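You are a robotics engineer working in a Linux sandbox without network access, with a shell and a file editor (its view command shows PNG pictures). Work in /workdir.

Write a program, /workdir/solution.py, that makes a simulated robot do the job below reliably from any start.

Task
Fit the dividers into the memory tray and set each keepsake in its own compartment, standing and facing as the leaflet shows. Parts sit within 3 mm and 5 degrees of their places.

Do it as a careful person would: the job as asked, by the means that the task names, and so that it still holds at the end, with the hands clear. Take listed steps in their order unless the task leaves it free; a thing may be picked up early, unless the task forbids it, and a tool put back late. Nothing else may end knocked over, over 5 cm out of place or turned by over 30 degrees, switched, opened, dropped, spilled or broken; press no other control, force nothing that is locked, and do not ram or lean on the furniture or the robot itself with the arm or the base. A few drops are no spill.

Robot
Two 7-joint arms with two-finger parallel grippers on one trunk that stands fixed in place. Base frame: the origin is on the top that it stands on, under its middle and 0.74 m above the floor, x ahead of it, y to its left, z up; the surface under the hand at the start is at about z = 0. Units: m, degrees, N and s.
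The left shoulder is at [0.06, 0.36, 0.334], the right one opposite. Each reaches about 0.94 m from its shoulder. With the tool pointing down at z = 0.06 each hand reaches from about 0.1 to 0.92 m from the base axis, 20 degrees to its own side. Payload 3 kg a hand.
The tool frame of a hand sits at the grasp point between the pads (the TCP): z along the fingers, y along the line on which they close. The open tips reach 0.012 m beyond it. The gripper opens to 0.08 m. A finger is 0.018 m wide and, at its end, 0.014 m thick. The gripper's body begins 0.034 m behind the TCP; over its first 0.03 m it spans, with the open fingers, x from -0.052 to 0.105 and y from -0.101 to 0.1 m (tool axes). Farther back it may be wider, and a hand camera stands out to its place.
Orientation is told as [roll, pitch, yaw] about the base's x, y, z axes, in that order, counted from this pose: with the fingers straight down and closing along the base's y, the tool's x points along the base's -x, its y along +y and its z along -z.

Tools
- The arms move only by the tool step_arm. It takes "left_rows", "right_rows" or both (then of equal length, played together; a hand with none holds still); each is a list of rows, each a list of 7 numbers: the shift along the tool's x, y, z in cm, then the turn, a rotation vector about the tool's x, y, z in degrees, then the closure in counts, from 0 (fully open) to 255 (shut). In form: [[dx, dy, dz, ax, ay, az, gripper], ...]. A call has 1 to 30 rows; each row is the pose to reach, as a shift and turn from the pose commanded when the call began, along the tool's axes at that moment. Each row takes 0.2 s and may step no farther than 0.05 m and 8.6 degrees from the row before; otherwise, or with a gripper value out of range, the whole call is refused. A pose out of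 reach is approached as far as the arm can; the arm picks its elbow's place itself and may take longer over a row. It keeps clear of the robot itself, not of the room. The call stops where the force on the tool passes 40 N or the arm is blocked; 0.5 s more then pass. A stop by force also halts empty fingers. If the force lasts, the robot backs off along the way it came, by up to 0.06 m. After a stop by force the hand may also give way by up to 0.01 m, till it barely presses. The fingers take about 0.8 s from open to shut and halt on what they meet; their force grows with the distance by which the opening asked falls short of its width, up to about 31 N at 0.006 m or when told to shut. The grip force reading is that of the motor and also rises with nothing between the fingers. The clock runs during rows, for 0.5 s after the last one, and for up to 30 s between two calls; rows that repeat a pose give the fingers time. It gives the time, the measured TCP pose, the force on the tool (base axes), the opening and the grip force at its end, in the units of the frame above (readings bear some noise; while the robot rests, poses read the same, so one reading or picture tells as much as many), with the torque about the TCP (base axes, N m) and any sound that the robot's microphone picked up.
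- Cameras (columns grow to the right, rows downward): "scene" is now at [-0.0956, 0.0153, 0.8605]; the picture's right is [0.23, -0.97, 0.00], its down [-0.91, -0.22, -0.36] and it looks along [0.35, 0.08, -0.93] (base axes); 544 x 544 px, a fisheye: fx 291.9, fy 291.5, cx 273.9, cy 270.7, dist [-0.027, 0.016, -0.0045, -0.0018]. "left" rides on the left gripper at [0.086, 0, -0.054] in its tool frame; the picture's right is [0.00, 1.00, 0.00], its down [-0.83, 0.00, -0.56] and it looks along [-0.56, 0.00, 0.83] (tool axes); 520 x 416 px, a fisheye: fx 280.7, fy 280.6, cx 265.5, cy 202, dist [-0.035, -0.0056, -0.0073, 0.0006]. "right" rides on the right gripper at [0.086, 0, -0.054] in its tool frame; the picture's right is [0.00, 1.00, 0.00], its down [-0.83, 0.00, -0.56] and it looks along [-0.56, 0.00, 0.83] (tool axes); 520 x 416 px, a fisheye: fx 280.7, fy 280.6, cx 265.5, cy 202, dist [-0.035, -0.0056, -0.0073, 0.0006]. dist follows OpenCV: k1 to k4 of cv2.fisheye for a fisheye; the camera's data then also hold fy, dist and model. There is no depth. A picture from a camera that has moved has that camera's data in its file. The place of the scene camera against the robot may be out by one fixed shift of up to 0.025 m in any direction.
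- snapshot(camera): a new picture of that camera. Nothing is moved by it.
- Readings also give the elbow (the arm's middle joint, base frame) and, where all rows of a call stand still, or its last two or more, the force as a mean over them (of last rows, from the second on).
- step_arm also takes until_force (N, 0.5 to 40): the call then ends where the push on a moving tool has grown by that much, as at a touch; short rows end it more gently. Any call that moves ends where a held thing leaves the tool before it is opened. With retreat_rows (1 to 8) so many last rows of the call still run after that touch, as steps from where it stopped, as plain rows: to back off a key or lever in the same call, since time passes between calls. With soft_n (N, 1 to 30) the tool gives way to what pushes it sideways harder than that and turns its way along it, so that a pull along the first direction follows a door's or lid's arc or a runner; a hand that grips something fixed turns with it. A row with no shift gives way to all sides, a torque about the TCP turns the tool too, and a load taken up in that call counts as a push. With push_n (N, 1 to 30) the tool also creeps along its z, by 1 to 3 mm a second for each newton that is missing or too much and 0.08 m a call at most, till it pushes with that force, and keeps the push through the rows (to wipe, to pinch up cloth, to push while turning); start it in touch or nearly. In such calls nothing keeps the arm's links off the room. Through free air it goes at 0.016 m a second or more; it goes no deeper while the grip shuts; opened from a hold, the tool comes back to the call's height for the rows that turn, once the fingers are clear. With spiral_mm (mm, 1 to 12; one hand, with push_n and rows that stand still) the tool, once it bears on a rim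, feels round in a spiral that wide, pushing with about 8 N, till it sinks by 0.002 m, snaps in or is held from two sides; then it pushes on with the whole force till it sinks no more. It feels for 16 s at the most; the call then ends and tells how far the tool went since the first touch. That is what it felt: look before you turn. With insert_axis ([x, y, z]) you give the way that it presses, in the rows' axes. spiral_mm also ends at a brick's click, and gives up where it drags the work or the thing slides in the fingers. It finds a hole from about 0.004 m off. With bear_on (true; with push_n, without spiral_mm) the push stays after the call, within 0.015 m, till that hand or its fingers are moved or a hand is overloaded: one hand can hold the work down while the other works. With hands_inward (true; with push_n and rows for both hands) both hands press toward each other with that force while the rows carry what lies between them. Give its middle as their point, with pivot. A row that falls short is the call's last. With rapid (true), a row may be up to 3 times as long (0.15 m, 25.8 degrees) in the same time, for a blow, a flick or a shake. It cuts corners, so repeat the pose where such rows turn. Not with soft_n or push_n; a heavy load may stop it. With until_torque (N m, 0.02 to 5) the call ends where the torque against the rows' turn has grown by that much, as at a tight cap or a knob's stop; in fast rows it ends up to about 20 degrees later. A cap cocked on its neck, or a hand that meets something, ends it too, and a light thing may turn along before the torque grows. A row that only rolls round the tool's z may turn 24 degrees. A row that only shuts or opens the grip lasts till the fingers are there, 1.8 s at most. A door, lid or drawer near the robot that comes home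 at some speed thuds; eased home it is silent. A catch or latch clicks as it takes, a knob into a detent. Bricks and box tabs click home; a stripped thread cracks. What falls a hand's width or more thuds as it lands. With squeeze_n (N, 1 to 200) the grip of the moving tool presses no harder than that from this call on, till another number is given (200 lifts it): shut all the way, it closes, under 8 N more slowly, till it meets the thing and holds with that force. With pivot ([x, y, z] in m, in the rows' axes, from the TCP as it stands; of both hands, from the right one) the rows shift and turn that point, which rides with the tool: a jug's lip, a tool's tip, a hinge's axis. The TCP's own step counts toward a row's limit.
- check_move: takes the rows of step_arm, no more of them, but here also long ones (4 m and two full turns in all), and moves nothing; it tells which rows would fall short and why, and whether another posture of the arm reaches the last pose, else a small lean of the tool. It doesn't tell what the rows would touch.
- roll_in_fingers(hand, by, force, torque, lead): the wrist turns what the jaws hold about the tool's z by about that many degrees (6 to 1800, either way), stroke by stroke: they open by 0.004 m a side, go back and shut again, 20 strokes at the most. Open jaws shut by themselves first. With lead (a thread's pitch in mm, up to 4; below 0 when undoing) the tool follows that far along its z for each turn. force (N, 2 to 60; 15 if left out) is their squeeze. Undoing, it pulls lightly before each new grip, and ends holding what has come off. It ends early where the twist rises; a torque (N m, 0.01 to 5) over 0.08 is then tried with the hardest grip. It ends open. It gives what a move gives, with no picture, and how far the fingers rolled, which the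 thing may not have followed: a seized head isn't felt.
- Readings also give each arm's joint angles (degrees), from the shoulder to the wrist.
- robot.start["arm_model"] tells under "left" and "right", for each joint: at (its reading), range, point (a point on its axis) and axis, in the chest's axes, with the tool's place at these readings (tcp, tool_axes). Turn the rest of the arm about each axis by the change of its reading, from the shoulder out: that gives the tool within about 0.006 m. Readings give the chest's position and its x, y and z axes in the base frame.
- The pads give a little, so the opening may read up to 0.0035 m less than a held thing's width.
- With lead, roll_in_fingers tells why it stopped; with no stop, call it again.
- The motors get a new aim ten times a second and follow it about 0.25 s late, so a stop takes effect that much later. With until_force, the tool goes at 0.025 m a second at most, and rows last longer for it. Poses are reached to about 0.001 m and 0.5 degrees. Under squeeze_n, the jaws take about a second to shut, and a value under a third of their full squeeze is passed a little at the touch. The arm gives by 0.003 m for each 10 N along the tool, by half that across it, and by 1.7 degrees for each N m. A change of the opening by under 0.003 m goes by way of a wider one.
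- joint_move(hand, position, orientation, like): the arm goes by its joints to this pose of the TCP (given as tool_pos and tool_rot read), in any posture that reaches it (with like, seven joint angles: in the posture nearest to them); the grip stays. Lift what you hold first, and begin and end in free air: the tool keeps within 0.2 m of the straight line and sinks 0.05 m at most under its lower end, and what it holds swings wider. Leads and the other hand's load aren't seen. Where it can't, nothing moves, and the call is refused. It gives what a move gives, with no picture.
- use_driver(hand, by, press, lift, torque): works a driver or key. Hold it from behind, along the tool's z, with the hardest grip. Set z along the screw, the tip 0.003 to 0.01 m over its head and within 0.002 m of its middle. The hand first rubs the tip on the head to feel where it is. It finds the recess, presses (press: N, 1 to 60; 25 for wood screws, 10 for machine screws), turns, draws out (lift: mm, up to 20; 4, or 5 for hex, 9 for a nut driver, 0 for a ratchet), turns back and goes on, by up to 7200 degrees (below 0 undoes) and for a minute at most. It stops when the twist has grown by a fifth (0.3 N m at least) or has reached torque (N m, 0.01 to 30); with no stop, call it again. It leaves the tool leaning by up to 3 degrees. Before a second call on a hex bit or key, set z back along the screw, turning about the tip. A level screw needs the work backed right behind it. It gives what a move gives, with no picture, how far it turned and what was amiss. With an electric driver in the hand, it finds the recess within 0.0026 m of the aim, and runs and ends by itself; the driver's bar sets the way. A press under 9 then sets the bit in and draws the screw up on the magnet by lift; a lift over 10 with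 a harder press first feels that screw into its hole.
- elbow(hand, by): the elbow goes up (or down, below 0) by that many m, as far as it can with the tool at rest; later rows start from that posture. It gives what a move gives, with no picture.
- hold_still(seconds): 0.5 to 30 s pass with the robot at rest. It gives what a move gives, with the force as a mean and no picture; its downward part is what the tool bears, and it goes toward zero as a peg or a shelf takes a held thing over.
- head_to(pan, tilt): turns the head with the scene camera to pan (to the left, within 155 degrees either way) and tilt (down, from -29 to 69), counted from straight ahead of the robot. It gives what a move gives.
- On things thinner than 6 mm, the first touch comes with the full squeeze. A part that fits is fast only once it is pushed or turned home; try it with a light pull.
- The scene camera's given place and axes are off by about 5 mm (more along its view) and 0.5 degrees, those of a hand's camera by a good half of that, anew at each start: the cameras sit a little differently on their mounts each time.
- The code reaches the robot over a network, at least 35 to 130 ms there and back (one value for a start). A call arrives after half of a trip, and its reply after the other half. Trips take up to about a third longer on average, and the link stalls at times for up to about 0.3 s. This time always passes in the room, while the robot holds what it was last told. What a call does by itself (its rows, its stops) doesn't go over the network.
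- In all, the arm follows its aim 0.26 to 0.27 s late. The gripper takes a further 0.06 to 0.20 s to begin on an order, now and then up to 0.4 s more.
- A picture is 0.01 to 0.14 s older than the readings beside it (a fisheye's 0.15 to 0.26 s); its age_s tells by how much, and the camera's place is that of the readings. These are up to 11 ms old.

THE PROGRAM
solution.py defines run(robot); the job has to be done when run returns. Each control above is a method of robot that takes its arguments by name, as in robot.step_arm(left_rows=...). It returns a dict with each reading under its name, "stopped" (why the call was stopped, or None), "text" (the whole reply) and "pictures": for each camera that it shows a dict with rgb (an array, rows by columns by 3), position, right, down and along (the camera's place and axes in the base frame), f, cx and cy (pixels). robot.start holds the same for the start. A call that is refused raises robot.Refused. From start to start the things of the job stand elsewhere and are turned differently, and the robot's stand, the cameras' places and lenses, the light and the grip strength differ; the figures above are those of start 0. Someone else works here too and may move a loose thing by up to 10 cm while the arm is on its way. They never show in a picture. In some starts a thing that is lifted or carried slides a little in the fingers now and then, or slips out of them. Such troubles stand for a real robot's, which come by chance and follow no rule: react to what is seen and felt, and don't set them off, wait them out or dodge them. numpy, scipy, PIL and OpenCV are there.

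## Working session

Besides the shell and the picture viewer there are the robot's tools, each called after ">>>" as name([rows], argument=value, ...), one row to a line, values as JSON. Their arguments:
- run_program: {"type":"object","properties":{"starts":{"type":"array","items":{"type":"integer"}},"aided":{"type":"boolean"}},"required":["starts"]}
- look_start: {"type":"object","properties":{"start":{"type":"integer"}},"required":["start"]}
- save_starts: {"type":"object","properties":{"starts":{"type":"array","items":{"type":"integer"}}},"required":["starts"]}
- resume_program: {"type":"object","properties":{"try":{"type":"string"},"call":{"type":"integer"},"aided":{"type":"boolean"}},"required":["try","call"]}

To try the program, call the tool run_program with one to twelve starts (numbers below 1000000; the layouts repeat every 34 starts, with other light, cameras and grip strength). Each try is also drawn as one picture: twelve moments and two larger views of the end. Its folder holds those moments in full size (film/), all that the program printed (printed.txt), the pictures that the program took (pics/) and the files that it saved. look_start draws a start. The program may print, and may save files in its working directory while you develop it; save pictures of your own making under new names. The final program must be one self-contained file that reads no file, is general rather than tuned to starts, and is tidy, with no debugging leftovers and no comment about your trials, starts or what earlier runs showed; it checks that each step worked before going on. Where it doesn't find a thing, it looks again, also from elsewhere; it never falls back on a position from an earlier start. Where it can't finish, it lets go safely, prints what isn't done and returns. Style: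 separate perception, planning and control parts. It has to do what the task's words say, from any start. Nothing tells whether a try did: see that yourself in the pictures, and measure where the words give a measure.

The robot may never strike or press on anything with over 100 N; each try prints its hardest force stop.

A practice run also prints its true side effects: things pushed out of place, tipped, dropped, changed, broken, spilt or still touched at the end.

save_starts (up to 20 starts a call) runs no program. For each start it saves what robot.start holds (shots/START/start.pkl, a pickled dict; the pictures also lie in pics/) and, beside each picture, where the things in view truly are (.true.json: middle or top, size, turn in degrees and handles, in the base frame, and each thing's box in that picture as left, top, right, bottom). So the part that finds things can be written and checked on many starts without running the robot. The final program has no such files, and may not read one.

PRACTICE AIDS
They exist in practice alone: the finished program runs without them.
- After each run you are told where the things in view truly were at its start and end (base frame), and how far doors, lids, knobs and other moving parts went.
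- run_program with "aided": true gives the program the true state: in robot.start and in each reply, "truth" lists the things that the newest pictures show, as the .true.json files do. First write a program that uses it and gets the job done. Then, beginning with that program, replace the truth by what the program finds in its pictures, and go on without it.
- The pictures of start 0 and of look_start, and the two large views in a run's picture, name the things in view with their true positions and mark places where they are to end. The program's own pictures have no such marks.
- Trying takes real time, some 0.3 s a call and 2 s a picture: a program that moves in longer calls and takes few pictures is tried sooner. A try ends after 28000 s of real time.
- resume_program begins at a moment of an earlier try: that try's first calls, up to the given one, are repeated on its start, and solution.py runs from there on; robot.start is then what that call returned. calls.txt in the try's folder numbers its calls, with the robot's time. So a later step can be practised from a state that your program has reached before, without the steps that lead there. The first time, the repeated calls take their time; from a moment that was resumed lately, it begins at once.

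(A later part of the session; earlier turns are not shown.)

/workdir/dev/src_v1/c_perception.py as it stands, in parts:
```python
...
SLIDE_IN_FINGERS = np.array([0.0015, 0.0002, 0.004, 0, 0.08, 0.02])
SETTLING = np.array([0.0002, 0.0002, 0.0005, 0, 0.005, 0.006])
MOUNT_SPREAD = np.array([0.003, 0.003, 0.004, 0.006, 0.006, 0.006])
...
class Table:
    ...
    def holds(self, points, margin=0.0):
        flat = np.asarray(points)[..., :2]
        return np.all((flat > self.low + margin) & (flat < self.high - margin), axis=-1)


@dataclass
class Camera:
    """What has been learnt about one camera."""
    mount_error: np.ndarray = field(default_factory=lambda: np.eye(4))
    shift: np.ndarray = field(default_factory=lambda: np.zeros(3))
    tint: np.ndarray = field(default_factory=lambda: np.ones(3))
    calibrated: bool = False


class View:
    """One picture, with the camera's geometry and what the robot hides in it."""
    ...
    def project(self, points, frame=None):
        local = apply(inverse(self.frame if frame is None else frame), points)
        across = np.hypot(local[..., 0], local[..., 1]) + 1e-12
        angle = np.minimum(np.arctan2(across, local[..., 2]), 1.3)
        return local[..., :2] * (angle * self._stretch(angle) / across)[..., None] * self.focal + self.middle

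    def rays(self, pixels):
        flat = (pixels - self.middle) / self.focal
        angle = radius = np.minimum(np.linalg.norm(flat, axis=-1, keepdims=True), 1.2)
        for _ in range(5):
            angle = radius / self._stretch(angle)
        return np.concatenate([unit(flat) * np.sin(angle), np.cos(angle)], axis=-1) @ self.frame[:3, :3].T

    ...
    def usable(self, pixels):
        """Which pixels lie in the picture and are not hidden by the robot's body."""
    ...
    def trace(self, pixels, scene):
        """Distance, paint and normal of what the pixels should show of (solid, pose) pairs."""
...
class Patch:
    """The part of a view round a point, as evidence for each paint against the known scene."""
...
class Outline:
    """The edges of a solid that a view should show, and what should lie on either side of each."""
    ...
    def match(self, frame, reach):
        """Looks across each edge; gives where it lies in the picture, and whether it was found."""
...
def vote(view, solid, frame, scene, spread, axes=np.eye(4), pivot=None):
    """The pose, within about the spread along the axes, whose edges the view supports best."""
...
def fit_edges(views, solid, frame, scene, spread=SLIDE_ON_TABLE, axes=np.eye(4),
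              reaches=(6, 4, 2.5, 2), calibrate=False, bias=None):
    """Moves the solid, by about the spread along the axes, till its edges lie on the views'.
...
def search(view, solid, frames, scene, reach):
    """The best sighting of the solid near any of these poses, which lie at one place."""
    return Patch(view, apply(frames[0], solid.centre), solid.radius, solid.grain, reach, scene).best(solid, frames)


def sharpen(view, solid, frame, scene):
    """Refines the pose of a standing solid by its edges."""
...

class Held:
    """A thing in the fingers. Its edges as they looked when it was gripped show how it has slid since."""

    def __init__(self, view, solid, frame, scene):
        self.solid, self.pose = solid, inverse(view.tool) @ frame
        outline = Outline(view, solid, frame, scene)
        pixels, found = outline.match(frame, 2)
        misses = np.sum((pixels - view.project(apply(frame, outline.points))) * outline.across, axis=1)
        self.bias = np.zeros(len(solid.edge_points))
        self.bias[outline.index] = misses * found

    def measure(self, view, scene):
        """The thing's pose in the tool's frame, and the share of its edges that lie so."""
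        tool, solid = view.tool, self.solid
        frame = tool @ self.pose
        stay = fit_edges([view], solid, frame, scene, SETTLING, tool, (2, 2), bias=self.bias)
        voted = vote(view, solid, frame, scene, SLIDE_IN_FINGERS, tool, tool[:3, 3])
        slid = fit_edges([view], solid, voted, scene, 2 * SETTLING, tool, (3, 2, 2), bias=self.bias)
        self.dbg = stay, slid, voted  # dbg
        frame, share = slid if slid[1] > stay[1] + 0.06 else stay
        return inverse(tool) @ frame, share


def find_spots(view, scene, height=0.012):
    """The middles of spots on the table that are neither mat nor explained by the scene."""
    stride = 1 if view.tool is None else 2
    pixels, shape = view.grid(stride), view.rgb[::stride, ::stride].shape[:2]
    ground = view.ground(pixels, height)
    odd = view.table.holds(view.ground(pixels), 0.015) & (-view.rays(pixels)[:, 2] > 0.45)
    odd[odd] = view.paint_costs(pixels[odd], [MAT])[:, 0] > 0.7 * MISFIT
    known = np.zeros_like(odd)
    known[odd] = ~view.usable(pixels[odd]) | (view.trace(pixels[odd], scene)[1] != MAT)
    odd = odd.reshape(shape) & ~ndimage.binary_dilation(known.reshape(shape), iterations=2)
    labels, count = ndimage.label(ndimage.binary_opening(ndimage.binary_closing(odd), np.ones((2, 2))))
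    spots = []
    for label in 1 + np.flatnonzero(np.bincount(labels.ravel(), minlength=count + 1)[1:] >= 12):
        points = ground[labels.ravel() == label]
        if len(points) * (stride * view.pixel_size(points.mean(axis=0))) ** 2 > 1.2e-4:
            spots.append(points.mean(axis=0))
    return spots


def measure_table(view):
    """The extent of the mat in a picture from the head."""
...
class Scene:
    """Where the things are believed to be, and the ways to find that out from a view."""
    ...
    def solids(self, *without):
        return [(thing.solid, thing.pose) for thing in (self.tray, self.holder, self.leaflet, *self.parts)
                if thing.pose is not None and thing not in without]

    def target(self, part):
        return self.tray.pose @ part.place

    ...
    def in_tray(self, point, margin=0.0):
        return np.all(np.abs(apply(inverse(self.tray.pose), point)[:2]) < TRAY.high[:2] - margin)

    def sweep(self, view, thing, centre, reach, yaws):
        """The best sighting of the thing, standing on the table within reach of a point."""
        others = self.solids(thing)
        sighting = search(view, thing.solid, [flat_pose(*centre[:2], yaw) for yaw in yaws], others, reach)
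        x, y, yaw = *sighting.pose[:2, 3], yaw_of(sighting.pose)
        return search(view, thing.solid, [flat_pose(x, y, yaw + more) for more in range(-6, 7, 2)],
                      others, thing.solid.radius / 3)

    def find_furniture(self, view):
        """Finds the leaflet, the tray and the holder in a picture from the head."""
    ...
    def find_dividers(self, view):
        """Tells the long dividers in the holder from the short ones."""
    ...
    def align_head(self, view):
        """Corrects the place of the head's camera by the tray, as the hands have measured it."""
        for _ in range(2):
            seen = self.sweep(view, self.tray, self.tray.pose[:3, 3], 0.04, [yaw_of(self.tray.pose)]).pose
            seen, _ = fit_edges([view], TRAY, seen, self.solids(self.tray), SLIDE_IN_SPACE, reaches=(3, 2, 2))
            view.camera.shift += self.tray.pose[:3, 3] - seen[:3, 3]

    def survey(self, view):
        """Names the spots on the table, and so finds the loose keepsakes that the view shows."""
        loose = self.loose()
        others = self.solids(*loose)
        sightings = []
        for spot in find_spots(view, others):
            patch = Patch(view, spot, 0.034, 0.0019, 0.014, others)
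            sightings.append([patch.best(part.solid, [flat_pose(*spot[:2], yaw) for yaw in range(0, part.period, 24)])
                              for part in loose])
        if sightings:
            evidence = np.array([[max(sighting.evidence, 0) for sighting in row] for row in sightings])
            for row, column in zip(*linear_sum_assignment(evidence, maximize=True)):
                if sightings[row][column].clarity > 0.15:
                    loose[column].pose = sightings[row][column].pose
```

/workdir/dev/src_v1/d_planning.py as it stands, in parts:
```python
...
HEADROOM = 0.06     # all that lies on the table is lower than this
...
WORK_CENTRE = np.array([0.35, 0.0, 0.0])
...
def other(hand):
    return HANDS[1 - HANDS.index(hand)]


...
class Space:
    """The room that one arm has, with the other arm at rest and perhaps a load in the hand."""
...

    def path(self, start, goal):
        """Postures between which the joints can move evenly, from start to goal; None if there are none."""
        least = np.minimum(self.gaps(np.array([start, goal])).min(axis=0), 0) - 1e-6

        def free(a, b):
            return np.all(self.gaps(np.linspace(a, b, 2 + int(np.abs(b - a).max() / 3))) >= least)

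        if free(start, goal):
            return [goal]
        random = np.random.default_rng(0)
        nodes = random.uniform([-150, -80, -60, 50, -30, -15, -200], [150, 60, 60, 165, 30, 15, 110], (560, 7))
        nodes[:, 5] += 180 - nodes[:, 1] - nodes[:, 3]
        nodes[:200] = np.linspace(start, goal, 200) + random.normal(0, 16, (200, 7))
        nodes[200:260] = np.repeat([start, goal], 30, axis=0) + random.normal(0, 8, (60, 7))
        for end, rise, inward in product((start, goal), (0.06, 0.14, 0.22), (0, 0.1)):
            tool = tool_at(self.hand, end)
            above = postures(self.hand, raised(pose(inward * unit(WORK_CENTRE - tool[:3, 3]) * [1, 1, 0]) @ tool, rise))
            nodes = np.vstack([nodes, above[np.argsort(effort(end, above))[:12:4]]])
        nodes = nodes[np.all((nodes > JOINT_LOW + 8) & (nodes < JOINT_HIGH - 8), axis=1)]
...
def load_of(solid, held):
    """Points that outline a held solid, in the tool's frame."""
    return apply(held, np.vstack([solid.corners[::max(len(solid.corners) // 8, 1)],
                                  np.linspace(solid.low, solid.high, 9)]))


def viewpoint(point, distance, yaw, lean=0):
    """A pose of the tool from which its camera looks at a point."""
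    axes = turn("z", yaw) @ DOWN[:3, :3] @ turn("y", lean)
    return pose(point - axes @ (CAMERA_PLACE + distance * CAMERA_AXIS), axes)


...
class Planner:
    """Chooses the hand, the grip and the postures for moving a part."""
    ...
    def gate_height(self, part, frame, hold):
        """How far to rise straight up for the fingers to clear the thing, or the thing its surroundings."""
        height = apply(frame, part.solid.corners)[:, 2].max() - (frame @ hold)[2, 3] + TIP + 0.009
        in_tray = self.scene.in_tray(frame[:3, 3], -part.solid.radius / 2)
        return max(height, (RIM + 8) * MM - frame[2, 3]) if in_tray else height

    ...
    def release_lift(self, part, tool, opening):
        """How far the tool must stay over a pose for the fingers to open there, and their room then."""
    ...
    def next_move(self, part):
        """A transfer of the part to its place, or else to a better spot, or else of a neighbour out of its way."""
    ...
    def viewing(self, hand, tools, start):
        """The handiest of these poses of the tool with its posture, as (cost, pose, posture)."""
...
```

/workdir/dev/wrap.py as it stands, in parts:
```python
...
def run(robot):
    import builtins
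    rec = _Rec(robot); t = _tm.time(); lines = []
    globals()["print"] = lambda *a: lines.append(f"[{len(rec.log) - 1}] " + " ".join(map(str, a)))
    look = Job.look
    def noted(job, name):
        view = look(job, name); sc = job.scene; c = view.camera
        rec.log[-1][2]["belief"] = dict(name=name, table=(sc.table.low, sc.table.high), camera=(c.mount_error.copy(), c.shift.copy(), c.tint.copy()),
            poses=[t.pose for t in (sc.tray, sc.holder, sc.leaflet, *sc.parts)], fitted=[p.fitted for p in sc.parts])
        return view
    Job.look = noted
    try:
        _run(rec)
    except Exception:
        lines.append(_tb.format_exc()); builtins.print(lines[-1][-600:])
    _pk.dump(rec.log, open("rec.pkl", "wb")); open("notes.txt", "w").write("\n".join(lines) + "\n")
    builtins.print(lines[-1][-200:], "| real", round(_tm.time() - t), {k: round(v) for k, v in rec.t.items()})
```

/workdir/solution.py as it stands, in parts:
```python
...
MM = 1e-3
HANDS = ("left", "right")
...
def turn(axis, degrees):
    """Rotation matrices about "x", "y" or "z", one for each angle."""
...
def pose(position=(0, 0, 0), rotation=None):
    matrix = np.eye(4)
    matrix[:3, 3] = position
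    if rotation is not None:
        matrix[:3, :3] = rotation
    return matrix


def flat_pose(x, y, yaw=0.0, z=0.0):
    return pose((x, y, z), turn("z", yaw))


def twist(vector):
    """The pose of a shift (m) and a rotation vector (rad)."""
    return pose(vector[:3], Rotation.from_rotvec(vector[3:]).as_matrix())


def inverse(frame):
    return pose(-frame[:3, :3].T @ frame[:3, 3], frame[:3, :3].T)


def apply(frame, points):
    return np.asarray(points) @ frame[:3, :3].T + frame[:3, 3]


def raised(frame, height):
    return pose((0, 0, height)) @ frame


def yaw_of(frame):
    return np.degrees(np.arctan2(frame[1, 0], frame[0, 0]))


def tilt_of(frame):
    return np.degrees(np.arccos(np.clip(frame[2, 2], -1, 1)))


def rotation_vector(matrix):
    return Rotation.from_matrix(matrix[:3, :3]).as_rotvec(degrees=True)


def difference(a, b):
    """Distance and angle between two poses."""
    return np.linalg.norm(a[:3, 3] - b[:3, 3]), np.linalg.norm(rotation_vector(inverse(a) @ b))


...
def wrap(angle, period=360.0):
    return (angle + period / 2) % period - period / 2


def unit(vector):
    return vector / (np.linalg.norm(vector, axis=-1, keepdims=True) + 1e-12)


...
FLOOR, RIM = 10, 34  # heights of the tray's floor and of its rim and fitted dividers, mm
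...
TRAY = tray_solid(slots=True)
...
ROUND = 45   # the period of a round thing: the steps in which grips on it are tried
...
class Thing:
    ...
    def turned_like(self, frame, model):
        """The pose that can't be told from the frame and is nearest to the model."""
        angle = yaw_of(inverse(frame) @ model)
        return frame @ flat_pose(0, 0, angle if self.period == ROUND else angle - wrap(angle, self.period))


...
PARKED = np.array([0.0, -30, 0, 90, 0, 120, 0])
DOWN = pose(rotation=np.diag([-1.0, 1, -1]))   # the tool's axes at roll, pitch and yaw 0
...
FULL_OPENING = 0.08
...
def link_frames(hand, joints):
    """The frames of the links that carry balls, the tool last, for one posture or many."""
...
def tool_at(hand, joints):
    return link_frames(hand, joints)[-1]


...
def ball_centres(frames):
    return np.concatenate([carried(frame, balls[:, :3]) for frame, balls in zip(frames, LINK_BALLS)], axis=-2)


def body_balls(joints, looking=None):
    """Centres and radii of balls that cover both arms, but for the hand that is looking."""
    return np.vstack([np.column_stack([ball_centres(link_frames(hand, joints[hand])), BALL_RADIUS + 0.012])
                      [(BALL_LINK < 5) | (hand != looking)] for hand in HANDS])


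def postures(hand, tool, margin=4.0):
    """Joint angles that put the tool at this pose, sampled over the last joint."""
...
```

```bash
cd /workdir; cat > src/e_control.py <<'E'


# ======================================================================================
# Control
# ======================================================================================

class Setback(Exception):
    """A step didn't go as it should."""


class Slipped(Setback):
    """What the hand held has left it."""


JOINT_STRIDE = np.array([45, 35, 45, 45, 60, 60, 170])   # the most that one move by joints may cover
FINEST_SHIFT, FINEST_TURN = 1 * MM, 0.5                  # the steps in which the tool moves
SHUT = 255
EMPTY = 1.2 * MM   # shut fingers that are no wider hold nothing


class Arms:
    """Moves the robot and keeps its latest readings."""

    def __init__(self, robot):
        self.robot, self.readings = robot, dict(robot.start)
        self.closure = dict.fromkeys(HANDS, 0)
        self.aim = {hand: self.tool(hand) for hand in HANDS}   # the pose that rows count from
        self.carrying = set()

    def call(self, control, **arguments):
        try:
            reply = getattr(self.robot, control)(**arguments)
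        except self.robot.Refused as refusal:
            raise Setback(f"{control} was refused: {refusal}") from refusal
        self.readings.update(reply)
        return reply

    def tool(self, hand):
        axes = Rotation.from_euler("xyz", self.readings[f"{hand}_tool_rot"], degrees=True).as_matrix()
        return pose(self.readings[f"{hand}_tool_pos"], axes) @ DOWN

    def joints(self, hand):
        return np.array(self.readings[f"{hand}_joint angles"])

    def opening(self, hand):
        return self.readings[f"{hand}_grip_width"]

    def torque(self, hand):
        return np.array(self.readings[f"{hand}_moment"])

    def picture(self, camera):
        return self.call("snapshot", camera=camera)["pictures"][camera]

    def wait(self, seconds):
        self.call("hold_still", seconds=seconds)

    def _moved(self, hand, reply, aim):
        """Notes where a move ended, and that the fingers still hold their load; tells whether it was stopped."""
        stopped = bool(reply["stopped"])
        if stopped: print("   stop:", reply["stopped"][:110])  # dbg
        if stopped and hand in self.carrying:
            self.wait(0.5)
        self.aim[hand] = self.tool(hand) if stopped else aim
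        if hand in self.carrying and self.opening(hand) < EMPTY:
            self.carrying.remove(hand)
            raise Slipped("it slipped out of the fingers")
        return stopped

    def _rows(self, hand, poses):
        shifts = [inverse(self.aim[hand]) @ frame for frame in poses]
        return {f"{hand}_rows": [[*map(float, shift[:3, 3] * 100), *map(float, rotation_vector(shift)),
                                  self.closure[hand]] for shift in shifts]}

    def line(self, hand, target, step=0.03):
        """Poses along the straight way to the target."""
        shift = inverse(self.aim[hand]) @ target
        vector = np.array([*shift[:3, 3], *np.radians(rotation_vector(shift))])
        distance, angle = difference(self.aim[hand], target)
        count = int(np.clip(np.ceil(max(distance / step, angle / 7)), 1, 27))
        return [self.aim[hand] @ twist(vector * (k + 1) / count) for k in range(count)]

    def follow(self, hand, poses, **guards):
        """Goes through the poses; tells whether the tool was stopped on the way."""
        return self._moved(hand, self.call("step_arm", **self._rows(hand, poses), **guards), poses[-1])

    def move(self, hand, target, step=0.03, **guards):
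        return self.follow(hand, self.line(hand, target, step), **guards)

    def glide(self, hand, target, step=0.03):
        """Goes straight to a pose in free air and comes to rest."""
        if self.follow(hand, [*self.line(hand, target, step), target, target]):
            raise Setback("the hand was stopped in free air")

    def trim(self, hand, target, point=(0, 0, 0)):
        """Corrects the tool by whole steps, till a point of it is as near as can be to where the target has it."""
        miss = inverse(self.tool(hand)) @ target
        angles = FINEST_TURN * np.round(rotation_vector(miss) / FINEST_TURN)
        rotation = Rotation.from_rotvec(angles, degrees=True).as_matrix()
        shift = FINEST_SHIFT * np.round((apply(miss, point) - rotation @ point) / FINEST_SHIFT)
        if np.linalg.norm(shift) > 0.012 or np.linalg.norm(angles) > 5:
            raise Setback("the hand didn't get where it was sent")
        if angles.any() or shift.any():
            self.glide(hand, self.aim[hand] @ pose(shift, rotation))
        self.aim[hand] = target

    def settle(self, hand, target, point=(0, 0, 0)):
        self.glide(hand, target)
        self.trim(hand, target, point)

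    def can_reach(self, hand, target):
        reply = self.call("check_move", **self._rows(hand, self.line(hand, target)))
        return not any("fall short" in key for key in reply)

    def preset(self, hand, opening):
        """Sets the opening for the rows to come."""
        self.closure[hand] = int(round(SHUT * (1 - min(opening / FULL_OPENING, 1))))

    def release(self, hand, opening):
        self.carrying.discard(hand)
        self.preset(hand, opening)
        self.follow(hand, [self.aim[hand]])

    def grip(self, hand):
        """Shuts the fingers, and gives the width at which they halt."""
        self.release(hand, 0)
        if self.opening(hand) > EMPTY:
            self.carrying.add(hand)
        return self.opening(hand)

    def _stride(self, hand, joints):
        """Goes to a posture that is near: by the joints, or by rows where the robot declines that."""
        tools = tool_at(hand, np.linspace(self.joints(hand), joints, 28)[1:])
        angles = Rotation.from_matrix((tools[-1] @ DOWN)[:3, :3]).as_euler("xyz", degrees=True)
        try:
            reply = self.call("joint_move", hand=hand, position=tools[-1][:3, 3].tolist(),
                              orientation=angles.tolist(), like=joints.tolist())
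        except Setback:
            print("   joint_move refused", self.joints(hand), joints.round())  # dbg
            return self.follow(hand, tools)
        return self._moved(hand, reply, tools[-1])

    def travel(self, hand, path):
        """Goes through a list of postures."""
        for goal in path:
            start = self.joints(hand)
            strides = int(np.ceil(np.max(np.abs(goal - start) / JOINT_STRIDE)))
            for joints in np.linspace(start, goal, strides + 1)[1:]:
                stopped = self._stride(hand, joints)
                astray = ball_centres(link_frames(hand, self.joints(hand))) - ball_centres(link_frames(hand, joints))
                if stopped or np.linalg.norm(astray, axis=1).max() > 0.04:
                    self.aim[hand] = self.tool(hand)
                    raise Setback(f"the {hand} arm didn't get where it was sent")


class Pilot:
    """Takes the arms about on planned paths, and gets views from the cameras."""

    def __init__(self, arms, scene, planner):
        self.arms, self.scene, self.planner = arms, scene, planner
        self.cameras = {name: Camera() for name in ("scene", *HANDS)}

    def look(self, name):
        picture = self.arms.picture(name)
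        balls = body_balls({hand: self.arms.joints(hand) for hand in HANDS}, looking=name)
        hand = (self.arms.tool(name), self.arms.opening(name)) if name in HANDS else ()
        return View(picture, self.cameras[name], self.scene.table, balls, *hand)

    def travel(self, hand, joints, load=None):
        for tries_left in (2, 1, 0):
            space = Space(self.scene, hand, self.arms.joints(other(hand)), load)
            path = space.path(self.arms.joints(hand), joints, seed=tries_left)
            try:
                if path is None:
                    raise Setback(f"there is no clear way for the {hand} arm")
                return self.arms.travel(hand, path)
            except Setback as setback:
                print("   travel:", setback)  # dbg
                if isinstance(setback, Slipped) or not tries_left:
                    raise

    def park(self, hand):
        if np.abs(self.arms.joints(hand) - PARKED).max() > 5:
            self.travel(hand, PARKED)

    def go(self, hand, joints, tool, load=None):
        self.park(other(hand))
        self.travel(hand, joints, load)
        self.arms.glide(hand, tool)

    def rise(self, hand):
        """Draws the hand up from among the things on the table."""
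        tool = self.arms.tool(hand)
        height = HEADROOM + 0.04 - tool[2, 3]
        if height > 0:
            self.arms.aim[hand] = tool
            self.arms.move(hand, raised(tool, height), 0.006, until_force=15)

    def overview(self):
        for hand in HANDS:
            self.park(hand)
        return self.look("scene")

    def view_of(self, point, distance, yaws, hands, leans=(0,)):
        """A view of a point from the handiest of these hands and headings; None if there is none."""
        tools = [viewpoint(point, distance, yaw, lean) for yaw, lean in product(yaws, leans)]
        (_, tool, joints), hand = min(((self.planner.viewing(hand, tools, self.arms.joints(hand)), hand)
                                       for hand in hands), key=lambda option: option[0][0])
        if tool is None:
            return None
        self.go(hand, joints, tool)
        return self.look(hand)
E
cat > src/f_task.py <<'E'


# ======================================================================================
# The job
# ======================================================================================

ALL_ROUND = range(-180, 180, 30)


class Lookout:
    """Finds things, by looking from wherever it takes."""

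    def __init__(self, pilot):
        self.pilot, self.scene = pilot, pilot.scene

    def calibrate(self, hand):
        """Measures the tray and the mount of the hand's camera from several sides."""
        tray = self.scene.tray
        views = [self.pilot.view_of(apply(tray.pose, np.array([x, y, RIM]) * MM), 0.24,
                                    range(heading - 60, heading + 61, 20), [hand], [lean])
                 for x, y, heading, lean in ((60, 45, -70, 0), (-60, 45, 0, -25), (-60, -45, 70, 0), (60, -45, 0, 0))]
        views = [view for view in views if view]
        seen = self.scene.sweep(views[0], tray, tray.pose[:3, 3], 0.05, [yaw_of(tray.pose)])
        tray.pose, share = fit_edges(views, TRAY, seen.pose, self.scene.solids(tray),
                                     reaches=(9, 6, 4, 2.5, 2), calibrate=True)
        print(hand, len(views), "calibrated", round(share, 2), tray.pose[:2, 3], round(yaw_of(tray.pose), 2), views[0].camera.mount_error[:3, 3] * 1000, rotation_vector(views[0].camera.mount_error))  # dbg

    def take_stock(self):
        scene = self.scene
        self.pilot.arms.call("head_to", pan=0, tilt=69)
        view = self.pilot.overview()
        scene.table = view.table = measure_table(view)
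        scene.find_furniture(view)
        scene.survey(view)
        for hand in HANDS:
            self.calibrate(hand)
        scene.align_head(view)
        scene.table = view.table = measure_table(view)
        measured = scene.tray.pose
        scene.find_furniture(view)
        scene.tray.pose = measured
        scene.find_dividers(view)
        scene.survey(view)

    def find(self, part):
        """Looks for a part from the head, and then with the hands wherever the head can't see."""
        view = self.pilot.overview()
        self.scene.survey(view)
        unseen = self.scene.table.points(0.03)
        unseen = unseen[~self.scene.in_sight(view, unseen)]
        while part.pose is None and len(unseen):
            point = unseen[np.linalg.norm(unseen - WORK_CENTRE, axis=1).argmin()]
            view = self.pilot.view_of(point, 0.25, ALL_ROUND, HANDS, (0, 25))
            done = np.linalg.norm(unseen - point, axis=1) < 0.04
            if view:
                self.scene.survey(view)
                done |= self.scene.in_sight(view, unseen)
            unseen = unseen[~done]
        if part.pose is None:
            raise Setback("it is nowhere to be seen")


class Fitter:
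    """Carries out one transfer: picks the part up, and sets it down or fits it."""

    def __init__(self, pilot, move):
        self.pilot, self.arms, self.scene, self.planner = pilot, pilot.arms, pilot.scene, pilot.planner
        self.move, self.part, self.hand = move, move.part, move.hand
        self.held = None

    def _aim_at_part(self, reach, leeway):
        """Looks at the part; gives its pose if it lies as planned, within the leeway."""
        part, planned = self.part, self.move.pick.frame
        view = self.pilot.look(self.hand)
        if not self.scene.confirm(view, part, reach):
            part.pose = None
            self.scene.survey(view)
            raise Setback("it isn't where it was")
        frame = part.turned_like(part.pose, planned)
        distance, angle = difference(frame, planned)
        if distance > leeway or angle > 25:
            raise Setback("it has been moved")
        return frame

    def pick(self):
        move, hand, arms = self.move, self.hand, self.arms
        arms.preset(hand, move.pick.opening)
        self.pilot.go(hand, move.pick.joints, move.pick.hover)
        frame = self._aim_at_part(0.025, 0.025)
        height = self.planner.gate_height(self.part, frame, move.hold)
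        self._check_reach(frame @ move.hold)
        arms.glide(hand, raised(frame @ move.hold, height))
        frame = self._aim_at_part(0.004, 0.03)
        tool = frame @ move.hold
        arms.settle(hand, raised(tool, height))
        if arms.move(hand, tool, 0.005, until_force=6):
            raise Setback("the fingers met something on the way down")
        width = arms.grip(hand)
        print("  gripped", width, move.grip.width, ((inverse(tool) @ arms.tool(hand))[:3, 3] * 1000).round(1))  # dbg
        if width < EMPTY or abs(width - move.grip.width * MM) > 0.006:
            arms.release(hand, move.pick.opening)
            raise Setback("the fingers didn't close on it")
        self.held = Held(self.pilot.look(hand), self.part, frame, move.hold, self.scene.solids(self.part))
        self.part.pose = None
        arms.move(hand, raised(tool, height), 0.005)
        arms.glide(hand, move.pick.hover)

    def _check_reach(self, tool):
        if not self.arms.can_reach(self.hand, tool):
            self.planner.refused.append((self.hand, tool))
            raise Setback("the arm can't reach there")

    def _sight(self):
        """Measures the part in the fingers and the tray under it; gives the pose that the part is to take."""
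        part, scene, move = self.part, self.scene, self.move
        view = self.pilot.look(self.hand)
        if move.final and not scene.follow_tray(view, (part.solid, view.tool @ self.held.pose)):
            raise Setback("the tray isn't where it was")
        if not self.held.measure(view, scene.solids()):
            raise Setback("it can't be made out in the fingers")
        seat = scene.target(part) if move.final else move.place.frame
        return part.turned_like(seat, view.tool @ move.hold @ inverse(move.hold) @ self.held.pose)

    def place(self):
        move, part, hand, arms = self.move, self.part, self.hand, self.arms
        self.pilot.go(hand, move.place.joints, move.place.hover, load_of(part.solid, self.held.pose))
        seat = self._sight()
        self._check_reach(raised(seat @ inverse(self.held.pose), move.place.lift))
        seat = self._insert(seat) if part.is_divider and move.final else self._lower(seat)
        arms.release(hand, move.place.opening)
        print("  released", arms.opening(hand))  # dbg
        part.pose = seat
        arms.move(hand, raised(arms.aim[hand], self.planner.gate_height(part, seat, move.hold)), 0.005)
        arms.glide(hand, move.place.hover)

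    def _lower(self, seat):
        """Brings the part down over its seat, as far as the fingers have room."""
        move, part, hand, arms = self.move, self.part, self.hand, self.arms
        arms.glide(hand, raised(seat @ inverse(self.held.pose), (RIM - FLOOR + 8) * MM))
        for _ in range(2):
            seat = self._sight()
            tool = seat @ inverse(self.held.pose)
            lift, _ = self.planner.release_lift(part, tool, move.place.opening)
            if lift is None:
                raise Setback("there is no room to let go")
            over = raised(tool, max(lift, 0.004))
            if arms.move(hand, over, 0.004, until_force=6):
                raise Setback("it met something on the way down")
            arms.trim(hand, over, self.held.pose[:3, 3])
        stopped = lift < 0.004 and arms.move(hand, raised(tool, lift if lift else -0.002), 0.001, until_force=4)
        print("  down", round(lift, 4), stopped, ((inverse(seat) @ arms.tool(hand) @ self.held.pose)[:3, 3] * 1000).round(1))  # dbg
        return seat

    def _insert(self, seat):
        """Lets a divider into its slots, one end after the other, and slides it home."""
        arms, hand, half = self.arms, self.hand, self.part.solid.high[0]
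        clear, entered, lead = RIM - FLOOR + 4, RIM - FLOOR - 4, 8
        sides = [[0, 0.9, -0.9, 1.8, -1.8] for _ in range(2)]   # how far aside to try each end, mm

        def tool_for(near, far, along=0.0):
            ends = np.array([(along - half / MM, sides[0][0], near), (along + half / MM, sides[1][0], far)]) * MM
            _, aside, up = np.degrees(unit(ends[1] - ends[0]))
            return seat @ pose(ends.mean(axis=0), turn("z", aside) @ turn("y", -up)) @ inverse(self.held.pose)

        def report(tag):  # dbg
            now = inverse(seat) @ arms.tool(hand) @ self.held.pose  # dbg
            ends = apply(now, [(-half, 0, 0), (half, 0, 0)]) - [(-half, 0, 0), (half, 0, 0)]  # dbg
            print("  ", tag, (ends * 1000).round(1).ravel(), (np.array(arms.readings[hand + "_force"]) @ seat[:3, :3]).round(1), (arms.torque(hand) @ seat[:3, :3]).round(2))  # dbg

        def enters(end, start, goal):
            arms.settle(hand, start, apply(self.held.pose, ((2 * end - 1) * half, 0, 0)))
            report("over")  # dbg
            stopped = arms.move(hand, goal, 0.001, until_force=8)
            report("in")  # dbg
            if stopped or abs(arms.torque(hand) @ seat[:3, 1]) > 0.1:
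                sides[end].pop(0)
                arms.move(hand, raised(arms.aim[hand], 0.015), 0.003)
                return False
            return True

        while all(sides):
            arms.glide(hand, tool_for(clear + 2, clear + 2 + lead))
            seat = self._sight()
            if (enters(0, tool_for(clear, clear + lead, 1), tool_for(entered, entered + lead, 1))
                    and enters(1, tool_for(entered, entered + lead), tool_for(entered, entered))):
                break
        else:
            raise Setback("it doesn't find its slots")
        for along, aside in ((0, 0), (1, 0), (-1, 0), (0, 1), (0, -1)):
            aside = pose(seat[:3, :3] @ (along * MM, aside * MM, 0))
            arms.move(hand, aside @ tool_for(-3, -3), 0.0015, until_force=8)
            report("home")  # dbg
            height = (inverse(seat) @ arms.tool(hand) @ self.held.pose)[2, 3]
            if height < 0.004:
                break
            arms.move(hand, aside @ raised(tool_for(0, 0), min(height + 0.003, entered * MM)), 0.002)
        return seat


class Job:
    """The leaflet's steps, each checked before the next."""

    def __init__(self, robot):
        self.arms, self.scene = Arms(robot), Scene()
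        self.planner = Planner(self.scene)
        self.pilot = Pilot(self.arms, self.scene, self.planner)
        self.lookout = Lookout(self.pilot)

    def check(self, part, hand):
        scene, heading = self.scene, yaw_of(self.arms.tool(hand) @ DOWN)
        if part.is_divider:
            view = self.pilot.view_of(apply(part.pose, part.solid.centre), 0.24,
                                      [heading + more for more in (-55, -40, 40, 55)], [hand])
        else:
            view = self.pilot.look(hand)
        scene.follow_tray(view)
        share = scene.examine(view, part)
        error = inverse(scene.target(part)) @ part.turned_like(part.pose, scene.target(part))
        print("  error", (error[:3, 3] * 1000).round(1), rotation_vector(error).round(1), round(share, 2))  # dbg
        part.fitted = True
        if part.is_divider:
            part.pose = scene.target(part)

    def advance(self, part):
        """Makes one move toward getting the part into its place."""
        if part.pose is None:
            self.lookout.find(part)
        move = self.planner.next_move(part)
        if move is None:
            raise Setback("no hand can get at it")
        print(move.part.name, move.hand, round(move.cost, 1), move.final, move.grip, round(tilt_of(move.hold @ DOWN)))  # dbg
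        fitter = Fitter(self.pilot, move)
        try:
            fitter.pick()
            fitter.place()
        except Setback as setback:
            print("SETBACK", type(setback).__name__, setback)  # dbg
            if isinstance(setback, Slipped) or move.hand in self.arms.carrying:
                self.arms.wait(1)
                self.pilot.look(move.hand)
                self.arms.release(move.hand, move.pick.opening)
                self.pilot.rise(move.hand)
                self.pilot.look(move.hand)
            self.pilot.rise(move.hand)
            return
        if move.final:
            self.check(move.part, move.hand)

    def run(self):
        self.lookout.take_stock()
        for part in self.scene.parts:
            for _ in range(5):
                if part.fitted:
                    break
                try:
                    self.advance(part)
                except Setback as setback:
                    print("GIVEUP", part.name, setback)  # dbg
                    break
        self.pilot.overview()
        print("not done:", [part.name for part in self.scene.parts if not part.fitted])


def run(robot):
    Job(robot).run()
E
python - <<'E'
def sub(f,a,b,n=1):
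    s=open(f).read(); assert s.count(a)>=1,(f,a); open(f,'w').write(s.replace(a,b) if n==0 else s.replace(a,b,n))
def between(f,a,b,new):
    s=open(f).read(); i=s.index(a); j=s.index(b,i) if b else len(s); open(f,'w').write(s[:i]+new+s[j:])
p='src/c_perception.py'
sub('src/d_planning.py','def path(self, start, goal):','def path(self, start, goal, seed=0):')
sub('src/d_planning.py','random = np.random.default_rng(0)\n        nodes','random = np.random.default_rng(seed)\n        nodes')
sub('src/f_task.py','view.tool @ move.hold @ inverse(move.hold) @ self.held.pose','view.tool @ self.held.pose')
sub(p,'''        return np.all((flat > self.low + margin) & (flat < self.high - margin), axis=-1)
''','''        return np.all((flat > self.low + margin) & (flat < self.high - margin), axis=-1)

    def points(self, spacing):
        ticks = (np.arange(low + spacing, high - spacing / 2, spacing) for low, high in zip(self.low, self.high))
        return np.array(list(product(*ticks, [0.0])))
''')
sub(p,'    calibrated: bool = False\n','')
between(p,'class Held:','def find_spots','''class Held:
    """A part in the fingers. Its edges as they looked when it was gripped show how it has slid since."""

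    def __init__(self, view, part, frame, hold, scene):
        self.solid, tool = part.solid, view.tool
        self.play = np.array([1, 0, 1, 1, 1, 0]) if part.is_divider else np.ones(6)
        along = (inverse(tool @ inverse(hold)) @ frame)[:3, 3] @ hold[:3, 0] * hold[:3, 0]
        frame = tool @ inverse(hold) @ pose(along)
        frame[2, 3] = part.pose[2, 3]
        if not part.is_divider:
            before = frame  # dbg
            frame = fit_edges([view], self.solid, frame, scene, GRIPPING, flat_pose(0, 0, yaw_of(tool)), (4, 2.5, 2))[0]
            print("  ref", ((frame - before)[:3, 3] @ tool[:3, :3] * 1000).round(1), round(wrap(yaw_of(frame) - yaw_of(before)), 1))  # dbg
        self.pose = inverse(tool) @ frame
        self.first = self.pose  # dbg
        outline = Outline(view, self.solid, frame, scene)
        pixels, found = outline.match(frame, 2)
        misses = np.sum((pixels - view.project(apply(frame, outline.points))) * outline.across, axis=1)
        self.bias = np.zeros(len(self.solid.edge_points))
        self.bias[outline.index] = misses * found

    def measure(self, view, scene):
        """Brings the part's pose in the tool's frame up to date; tells whether it could be made out."""
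        tool, solid, settling = view.tool, self.solid, SETTLING * self.play
        best = fit_edges([view], solid, tool @ self.pose, scene, settling, tool, (2, 2), bias=self.bias)
        shares = [round(best[1], 2)]  # dbg
        for scale in (1, 2.5, 1):
            voted = vote(view, solid, best[0], scene, scale * SLIDE_IN_FINGERS * self.play, tool, tool[:3, 3])
            slid = fit_edges([view], solid, voted, scene, 2 * settling, tool, (3, 2, 2), bias=self.bias)
            best = slid if slid[1] > best[1] + 0.06 else best
            shares.append(round(slid[1], 2))  # dbg
            if best[1] > 0.75:
                break
        self.pose = inverse(tool) @ best[0]
        print("  held", ((apply(self.pose, solid.centre) - apply(self.first, solid.centre)) * 1000).round(1), rotation_vector(self.pose @ inverse(self.first)).round(1), *shares)  # dbg
        return best[1] > 0.3


''')
sub(p,'SETTLING =','GRIPPING = np.array([0.0003, 0.0005, 0, 0, 0, 0.02])\nSLIDE_IN_SLOTS = np.array([0.0004, 0.0004, 0.006, 0, 0.04, 0.003])\nSETTLING =')
sub(p,'''    def sweep(self, view, thing''','''    def in_sight(self, view, points):
        """Which of these points on the table the view shows well."""
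        pixels = view.project(points)
        depth, _, _ = view.trace(pixels, self.solids(*self.loose()))
        return (view.usable(pixels) & (depth > np.linalg.norm(points - view.origin, axis=1) - 0.04)
                & (-view.rays(pixels)[:, 2] > 0.5))

    def confirm(self, view, thing, reach):
        """Measures a thing near where it is believed to be; tells whether it is there."""
        others = self.solids(thing)
        yaws = [0] if thing.period == ROUND or thing.solid.radius > 0.08 else range(0, thing.period, 8)
        sighting = search(view, thing.solid, [thing.pose @ flat_pose(0, 0, yaw) for yaw in yaws], others, reach)
        sighting = sharpen(view, thing.solid, sighting.pose, others)
        print("  see", thing.name, (sighting.pose[:3, 3] * 1000).round(1), round(yaw_of(sighting.pose), 2), f"c{sighting.clarity:.1f} v{sighting.visible:.2f} e{sighting.edge_share:.2f}")  # dbg
        if sighting.clarity > 0.3 and sighting.edge_share > 0.5:
            thing.pose = sighting.pose
            return True
        return False

    def follow_tray(self, view, *more):
        """Measures the tray afresh, and moves what is in it along; tells whether it is still about there."""
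        others = [*self.solids(self.tray), *more]
        frame, share = fit_edges([view], TRAY, self.tray.pose, others, reaches=(4, 2.5, 2))
        if share < 0.7:
            found = sharpen(view, TRAY, search(view, TRAY, [self.tray.pose], others, 0.02).pose, others)
            frame, share = max((frame, share), (found.pose, found.edge_share), key=lambda fit: fit[1])
        print("  tray", (frame[:2, 3] * 1000).round(1), round(yaw_of(frame), 2), round(share, 2))  # dbg
        if share > 0.45:
            self.shift_tray(frame)
        return share > 0.45

    def shift_tray(self, frame):
        for part in self.parts:
            if part.pose is not None and self.in_tray(part.pose[:3, 3]):
                part.pose = frame @ inverse(self.tray.pose) @ part.pose
        self.tray.pose = frame

    def examine(self, view, part):
        """Measures a part that has been put in its place; gives the share of its edges that fit."""
        others, frame = self.solids(part), part.turned_like(self.target(part), part.pose)
        spread = SLIDE_IN_SLOTS if part.is_divider else np.array([0.003, 0.003, 0, 0, 0, 0.07])
        voted = vote(view, part.solid, frame, others, spread, frame)
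        part.pose, share = fit_edges([view], part.solid, voted, others, spread, frame, (3, 2, 2))
        return share

    def sweep(self, view, thing''')
between(p,'    def survey(self, view):',None,'''    def survey(self, view):
        """Names the spots on the table, and so finds the loose keepsakes that the view shows."""
        loose = self.loose()
        others = self.solids(*loose)
        sightings = []
        for spot in find_spots(view, others):
            patch = Patch(view, spot, 0.034, 0.0019, 0.014, others)
            sightings.append([patch.best(part.solid, [flat_pose(*spot[:2], yaw) for yaw in range(0, part.period, 24)])
                              for part in loose])
        if sightings:
            evidence = np.array([[max(sighting.evidence, 0) for sighting in row] for row in sightings])
            for row, column in zip(*linear_sum_assignment(evidence, maximize=True)):
                sighting = sightings[row][column]
                if sighting.clarity > 0.15 if view.tool is None else sighting.clarity > 0.6 and sighting.visible > 0.6:
                    loose[column].pose = sighting.pose
''')
sub('dev/wrap.py','look = Job.look','look = Pilot.look')
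sub('dev/wrap.py','Job.look = noted','Pilot.look = noted')
E
cat > build.sh <<'E'
#!/bin/sh
cd /workdir
if [ "$1" = final ]; then cat src/*.py | grep -v '# dbg$' > solution.py; else cat src/*.py dev/wrap.py $1 > solution.py; fi
python -m py_compile solution.py
E
./build.sh
```

```text
(no output)
```

```bash
cd /workdir; python - <<'E'
s=open('src/f_task.py').read()
s=s.replace('''        scene.find_furniture(view)
        scene.survey(view)
        for hand''','''        scene.find_furniture(view)
        for hand''')
open('src/f_task.py','w').write(s)
E
./build.sh; python -m pyflakes solution.py 2>&1 | head
```

```text
python3.13: No module named pyflakes
```

>>> run_program(starts=[0,1,5], aided=true)

```text
start 0: the program ran to its end; ended at 1473 s after 937 calls; force stops 20, the hardest at 83 N; side effects: none; picture: runs/016_start0/film.png
truly, at the start (base frame, m): memory tray middle [0.322, 0.126, 0.017], turned -90.0 degrees; long divider middle [0.416, 0.465, 0.018], turned -61.0 degrees; long divider middle [0.452, 0.486, 0.018], turned -61.0 degrees; short divider middle [0.306, 0.404, 0.018], turned -61.0 degrees; short divider middle [0.343, 0.424, 0.018], turned -61.0 degrees; short divider middle [0.379, 0.445, 0.018], turned -61.0 degrees; beach photo block middle [0.51, -0.023, 0.009], turned 32.0 degrees; yellow star middle [0.535, -0.155, 0.008], turned -66.0 degrees; toy lighthouse middle [0.491, 0.121, 0.023], turned 137.0 degrees; toy boat middle [0.278, -0.289, 0.015], turned 113.0 degrees; brass compass middle [0.328, -0.093, 0.008], turned -16.0 degrees; toy beach hut middle [0.285, -0.197, 0.017], turned -138.0 degrees; sand bottle middle [0.102, 0.152, 0.021], turned -15.0 degrees; sunset photo block middle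 [0.045, -0.185, 0.009], turned -150.0 degrees; toy pail middle [0.156, 0.018, 0.014], turned -79.0 degrees; tray leaflet middle [0.675, 0.107, 0.133], turned -94.0 degrees
truly, at the end (base frame, m): memory tray middle [0.32, 0.128, 0.017], turned -90.0 degrees; long divider middle [0.351, 0.127, 0.022], turned -90.0 degrees; long divider middle [0.289, 0.128, 0.022], turned -90.0 degrees; short divider middle [0.312, 0.407, 0.018], turned -75.0 degrees; short divider middle [0.355, 0.412, 0.018], turned -75.0 degrees; short divider middle [0.394, 0.425, 0.018], turned -75.0 degrees; beach photo block middle [0.383, 0.222, 0.018], turned -91.0 degrees; yellow star middle [0.384, 0.1, 0.018], turned 55.0 degrees; toy lighthouse middle [0.382, 0.032, 0.033], turned 127.0 degrees; toy boat middle [0.32, 0.22, 0.025], turned -87.0 degrees; brass compass middle [0.322, 0.159, 0.018], turned 0.0 degrees; heart keepsake middle [0.321, 0.096, 0.018], turned -90.0 degrees; toy beach hut middle [0.319, 0.035, 0.026], turned -90.0 degrees; sand bottle middle [0.258, 0.22, 0.03], turned 30.0 degrees; sunset photo block middle [0.262, 0.16, 0.018], turned -90.0 degrees; toy pail middle [0.261, 0.097, 0.023], turned -13.0 degrees
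[937] not done: ['long divider', 'short divider', 'short divider', 'short divider', 'beach photo', 'heart'] | real 1583 {'head_to': 1, 'joint_move': 498, 'snapshot': 251, 'step_arm': 472, 'check_move': 18, 'hold_still': 19}

start 1: the program ran to its end; ended at 1135 s after 675 calls; force stops 9, the hardest at 86 N; side effects: none; picture: runs/016_start1/film.png
truly, at the start (base frame, m): memory tray middle [0.352, 0.242, 0.017], turned -1.0 degrees; long divider middle [0.391, 0.498, 0.018], turned -89.0 degrees; long divider middle [0.433, 0.498, 0.018], turned -89.0 degrees; short divider middle [0.265, 0.496, 0.018], turned -89.0 degrees; short divider middle [0.307, 0.496, 0.018], turned -89.0 degrees; short divider middle [0.349, 0.497, 0.018], turned -89.0 degrees; beach photo block middle [0.103, -0.019, 0.009], turned 172.0 degrees; yellow star middle [0.346, -0.141, 0.008], turned 49.0 degrees; toy lighthouse middle [0.303, -0.058, 0.023], turned -73.0 degrees; toy boat middle [0.384, -0.061, 0.015], turned 41.0 degrees; brass compass middle [0.364, 0.041, 0.008], turned -20.0 degrees; heart keepsake middle [0.284, 0.076, 0.008], turned 44.0 degrees; toy beach hut middle [0.512, -0.014, 0.017], turned -100.0 degrees; sand bottle middle [0.185, 0.157, 0.021], turned -170.0 degrees; sunset photo block middle [0.177, 0.015, 0.009], turned -152.0 degrees; toy pail middle [0.059, -0.177, 0.014], turned -82.0 degrees
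truly, at the end (base frame, m): memory tray middle [0.353, 0.243, 0.017], turned -1.0 degrees; long divider middle [0.354, 0.274, 0.022], turned 179.0 degrees; long divider middle [0.353, 0.212, 0.022], turned 179.0 degrees; short divider middle [0.272, 0.497, 0.018], turned -76.0 degrees; short divider middle [0.313, 0.508, 0.018], turned -76.0 degrees; short divider middle [0.355, 0.516, 0.018], turned -76.0 degrees; beach photo block middle [0.103, -0.019, 0.009], turned 172.0 degrees; yellow star middle [0.387, 0.305, 0.018], turned -2.0 degrees; toy lighthouse middle [0.448, 0.304, 0.033], turned -53.0 degrees; toy boat middle [0.259, 0.246, 0.025], turned 1.0 degrees; brass compass middle [0.322, 0.243, 0.018], turned -2.0 degrees; heart keepsake middle [0.383, 0.242, 0.018], turned -2.0 degrees; toy beach hut middle [0.45, 0.241, 0.026], turned -1.0 degrees; sand bottle middle [0.185, 0.157, 0.021], turned -170.0 degrees; sunset photo block middle [0.32, 0.182, 0.018], turned -1.0 degrees; toy pail middle [0.383, 0.185, 0.023], turned -82.0 degrees
[675] not done: ['short divider', 'short divider', 'short divider', 'beach photo', 'sand bottle'] | real 1288 {'head_to': 1, 'joint_move': 443, 'snapshot': 189, 'step_arm': 349, 'check_move': 16, 'hold_still': 11}

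start 5: the program ran to its end; ended at 1177 s after 725 calls; force stops 0; side effects: none; picture: runs/016_start5/film.png
truly, at the start (base frame, m): memory tray middle [0.357, 0.218, 0.017], turned -90.0 degrees; long divider middle [0.45, 0.51, 0.018], turned -91.0 degrees; long divider middle [0.492, 0.509, 0.018], turned -91.0 degrees; short divider middle [0.324, 0.513, 0.018], turned -91.0 degrees; short divider middle [0.366, 0.512, 0.018], turned -91.0 degrees; short divider middle [0.408, 0.511, 0.018], turned -91.0 degrees; beach photo block middle [0.611, 0.024, 0.009], turned 55.0 degrees; yellow star middle [0.457, -0.191, 0.008], turned 61.0 degrees; toy lighthouse middle [0.308, 0.033, 0.023], turned 87.0 degrees; toy boat middle [0.535, 0.003, 0.015], turned 118.0 degrees; brass compass middle [0.232, 0.04, 0.008], turned 38.0 degrees; heart keepsake middle [0.174, 0.313, 0.008], turned -99.0 degrees; toy beach hut middle [0.503, 0.155, 0.017], turned -50.0 degrees; sand bottle middle [0.459, 0.023, 0.021], turned 8.0 degrees; sunset photo block middle [0.021, -0.101, 0.009], turned -141.0 degrees; toy pail middle [0.371, -0.079, 0.014], turned 150.0 degrees
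truly, at the end (base frame, m): memory tray middle [0.357, 0.218, 0.017], turned -90.0 degrees; long divider middle [0.321, 0.23, 0.024], turned 88.0 degrees; long divider middle [0.388, 0.218, 0.022], turned -90.0 degrees; short divider middle [0.331, 0.513, 0.018], turned -77.0 degrees; short divider middle [0.373, 0.524, 0.018], turned -77.0 degrees; short divider middle [0.414, 0.534, 0.018], turned -77.0 degrees; beach photo block middle [0.42, 0.312, 0.018], turned -90.0 degrees; yellow star middle [0.42, 0.184, 0.018], turned 126.0 degrees; toy lighthouse middle [0.42, 0.123, 0.033], turned 87.0 degrees; toy boat middle [0.356, 0.31, 0.025], turned 90.0 degrees; brass compass middle [0.357, 0.249, 0.018], turned 0.0 degrees; heart keepsake middle [0.174, 0.313, 0.008], turned -99.0 degrees; toy beach hut middle [0.354, 0.125, 0.026], turned -90.0 degrees; sand bottle middle [0.297, 0.309, 0.03], turned 61.0 degrees; sunset photo block middle [0.291, 0.253, 0.028], turned -84.0 degrees; toy pail middle [0.285, 0.178, 0.024], turned 124.0 degrees
[725] not done: ['short divider', 'short divider', 'short divider', 'heart', 'sand bottle', 'sunset photo', 'pail'] | real 1312 {'head_to': 1, 'joint_move': 418, 'snapshot': 195, 'step_arm': 406, 'check_move': 18, 'hold_still': 17}
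```

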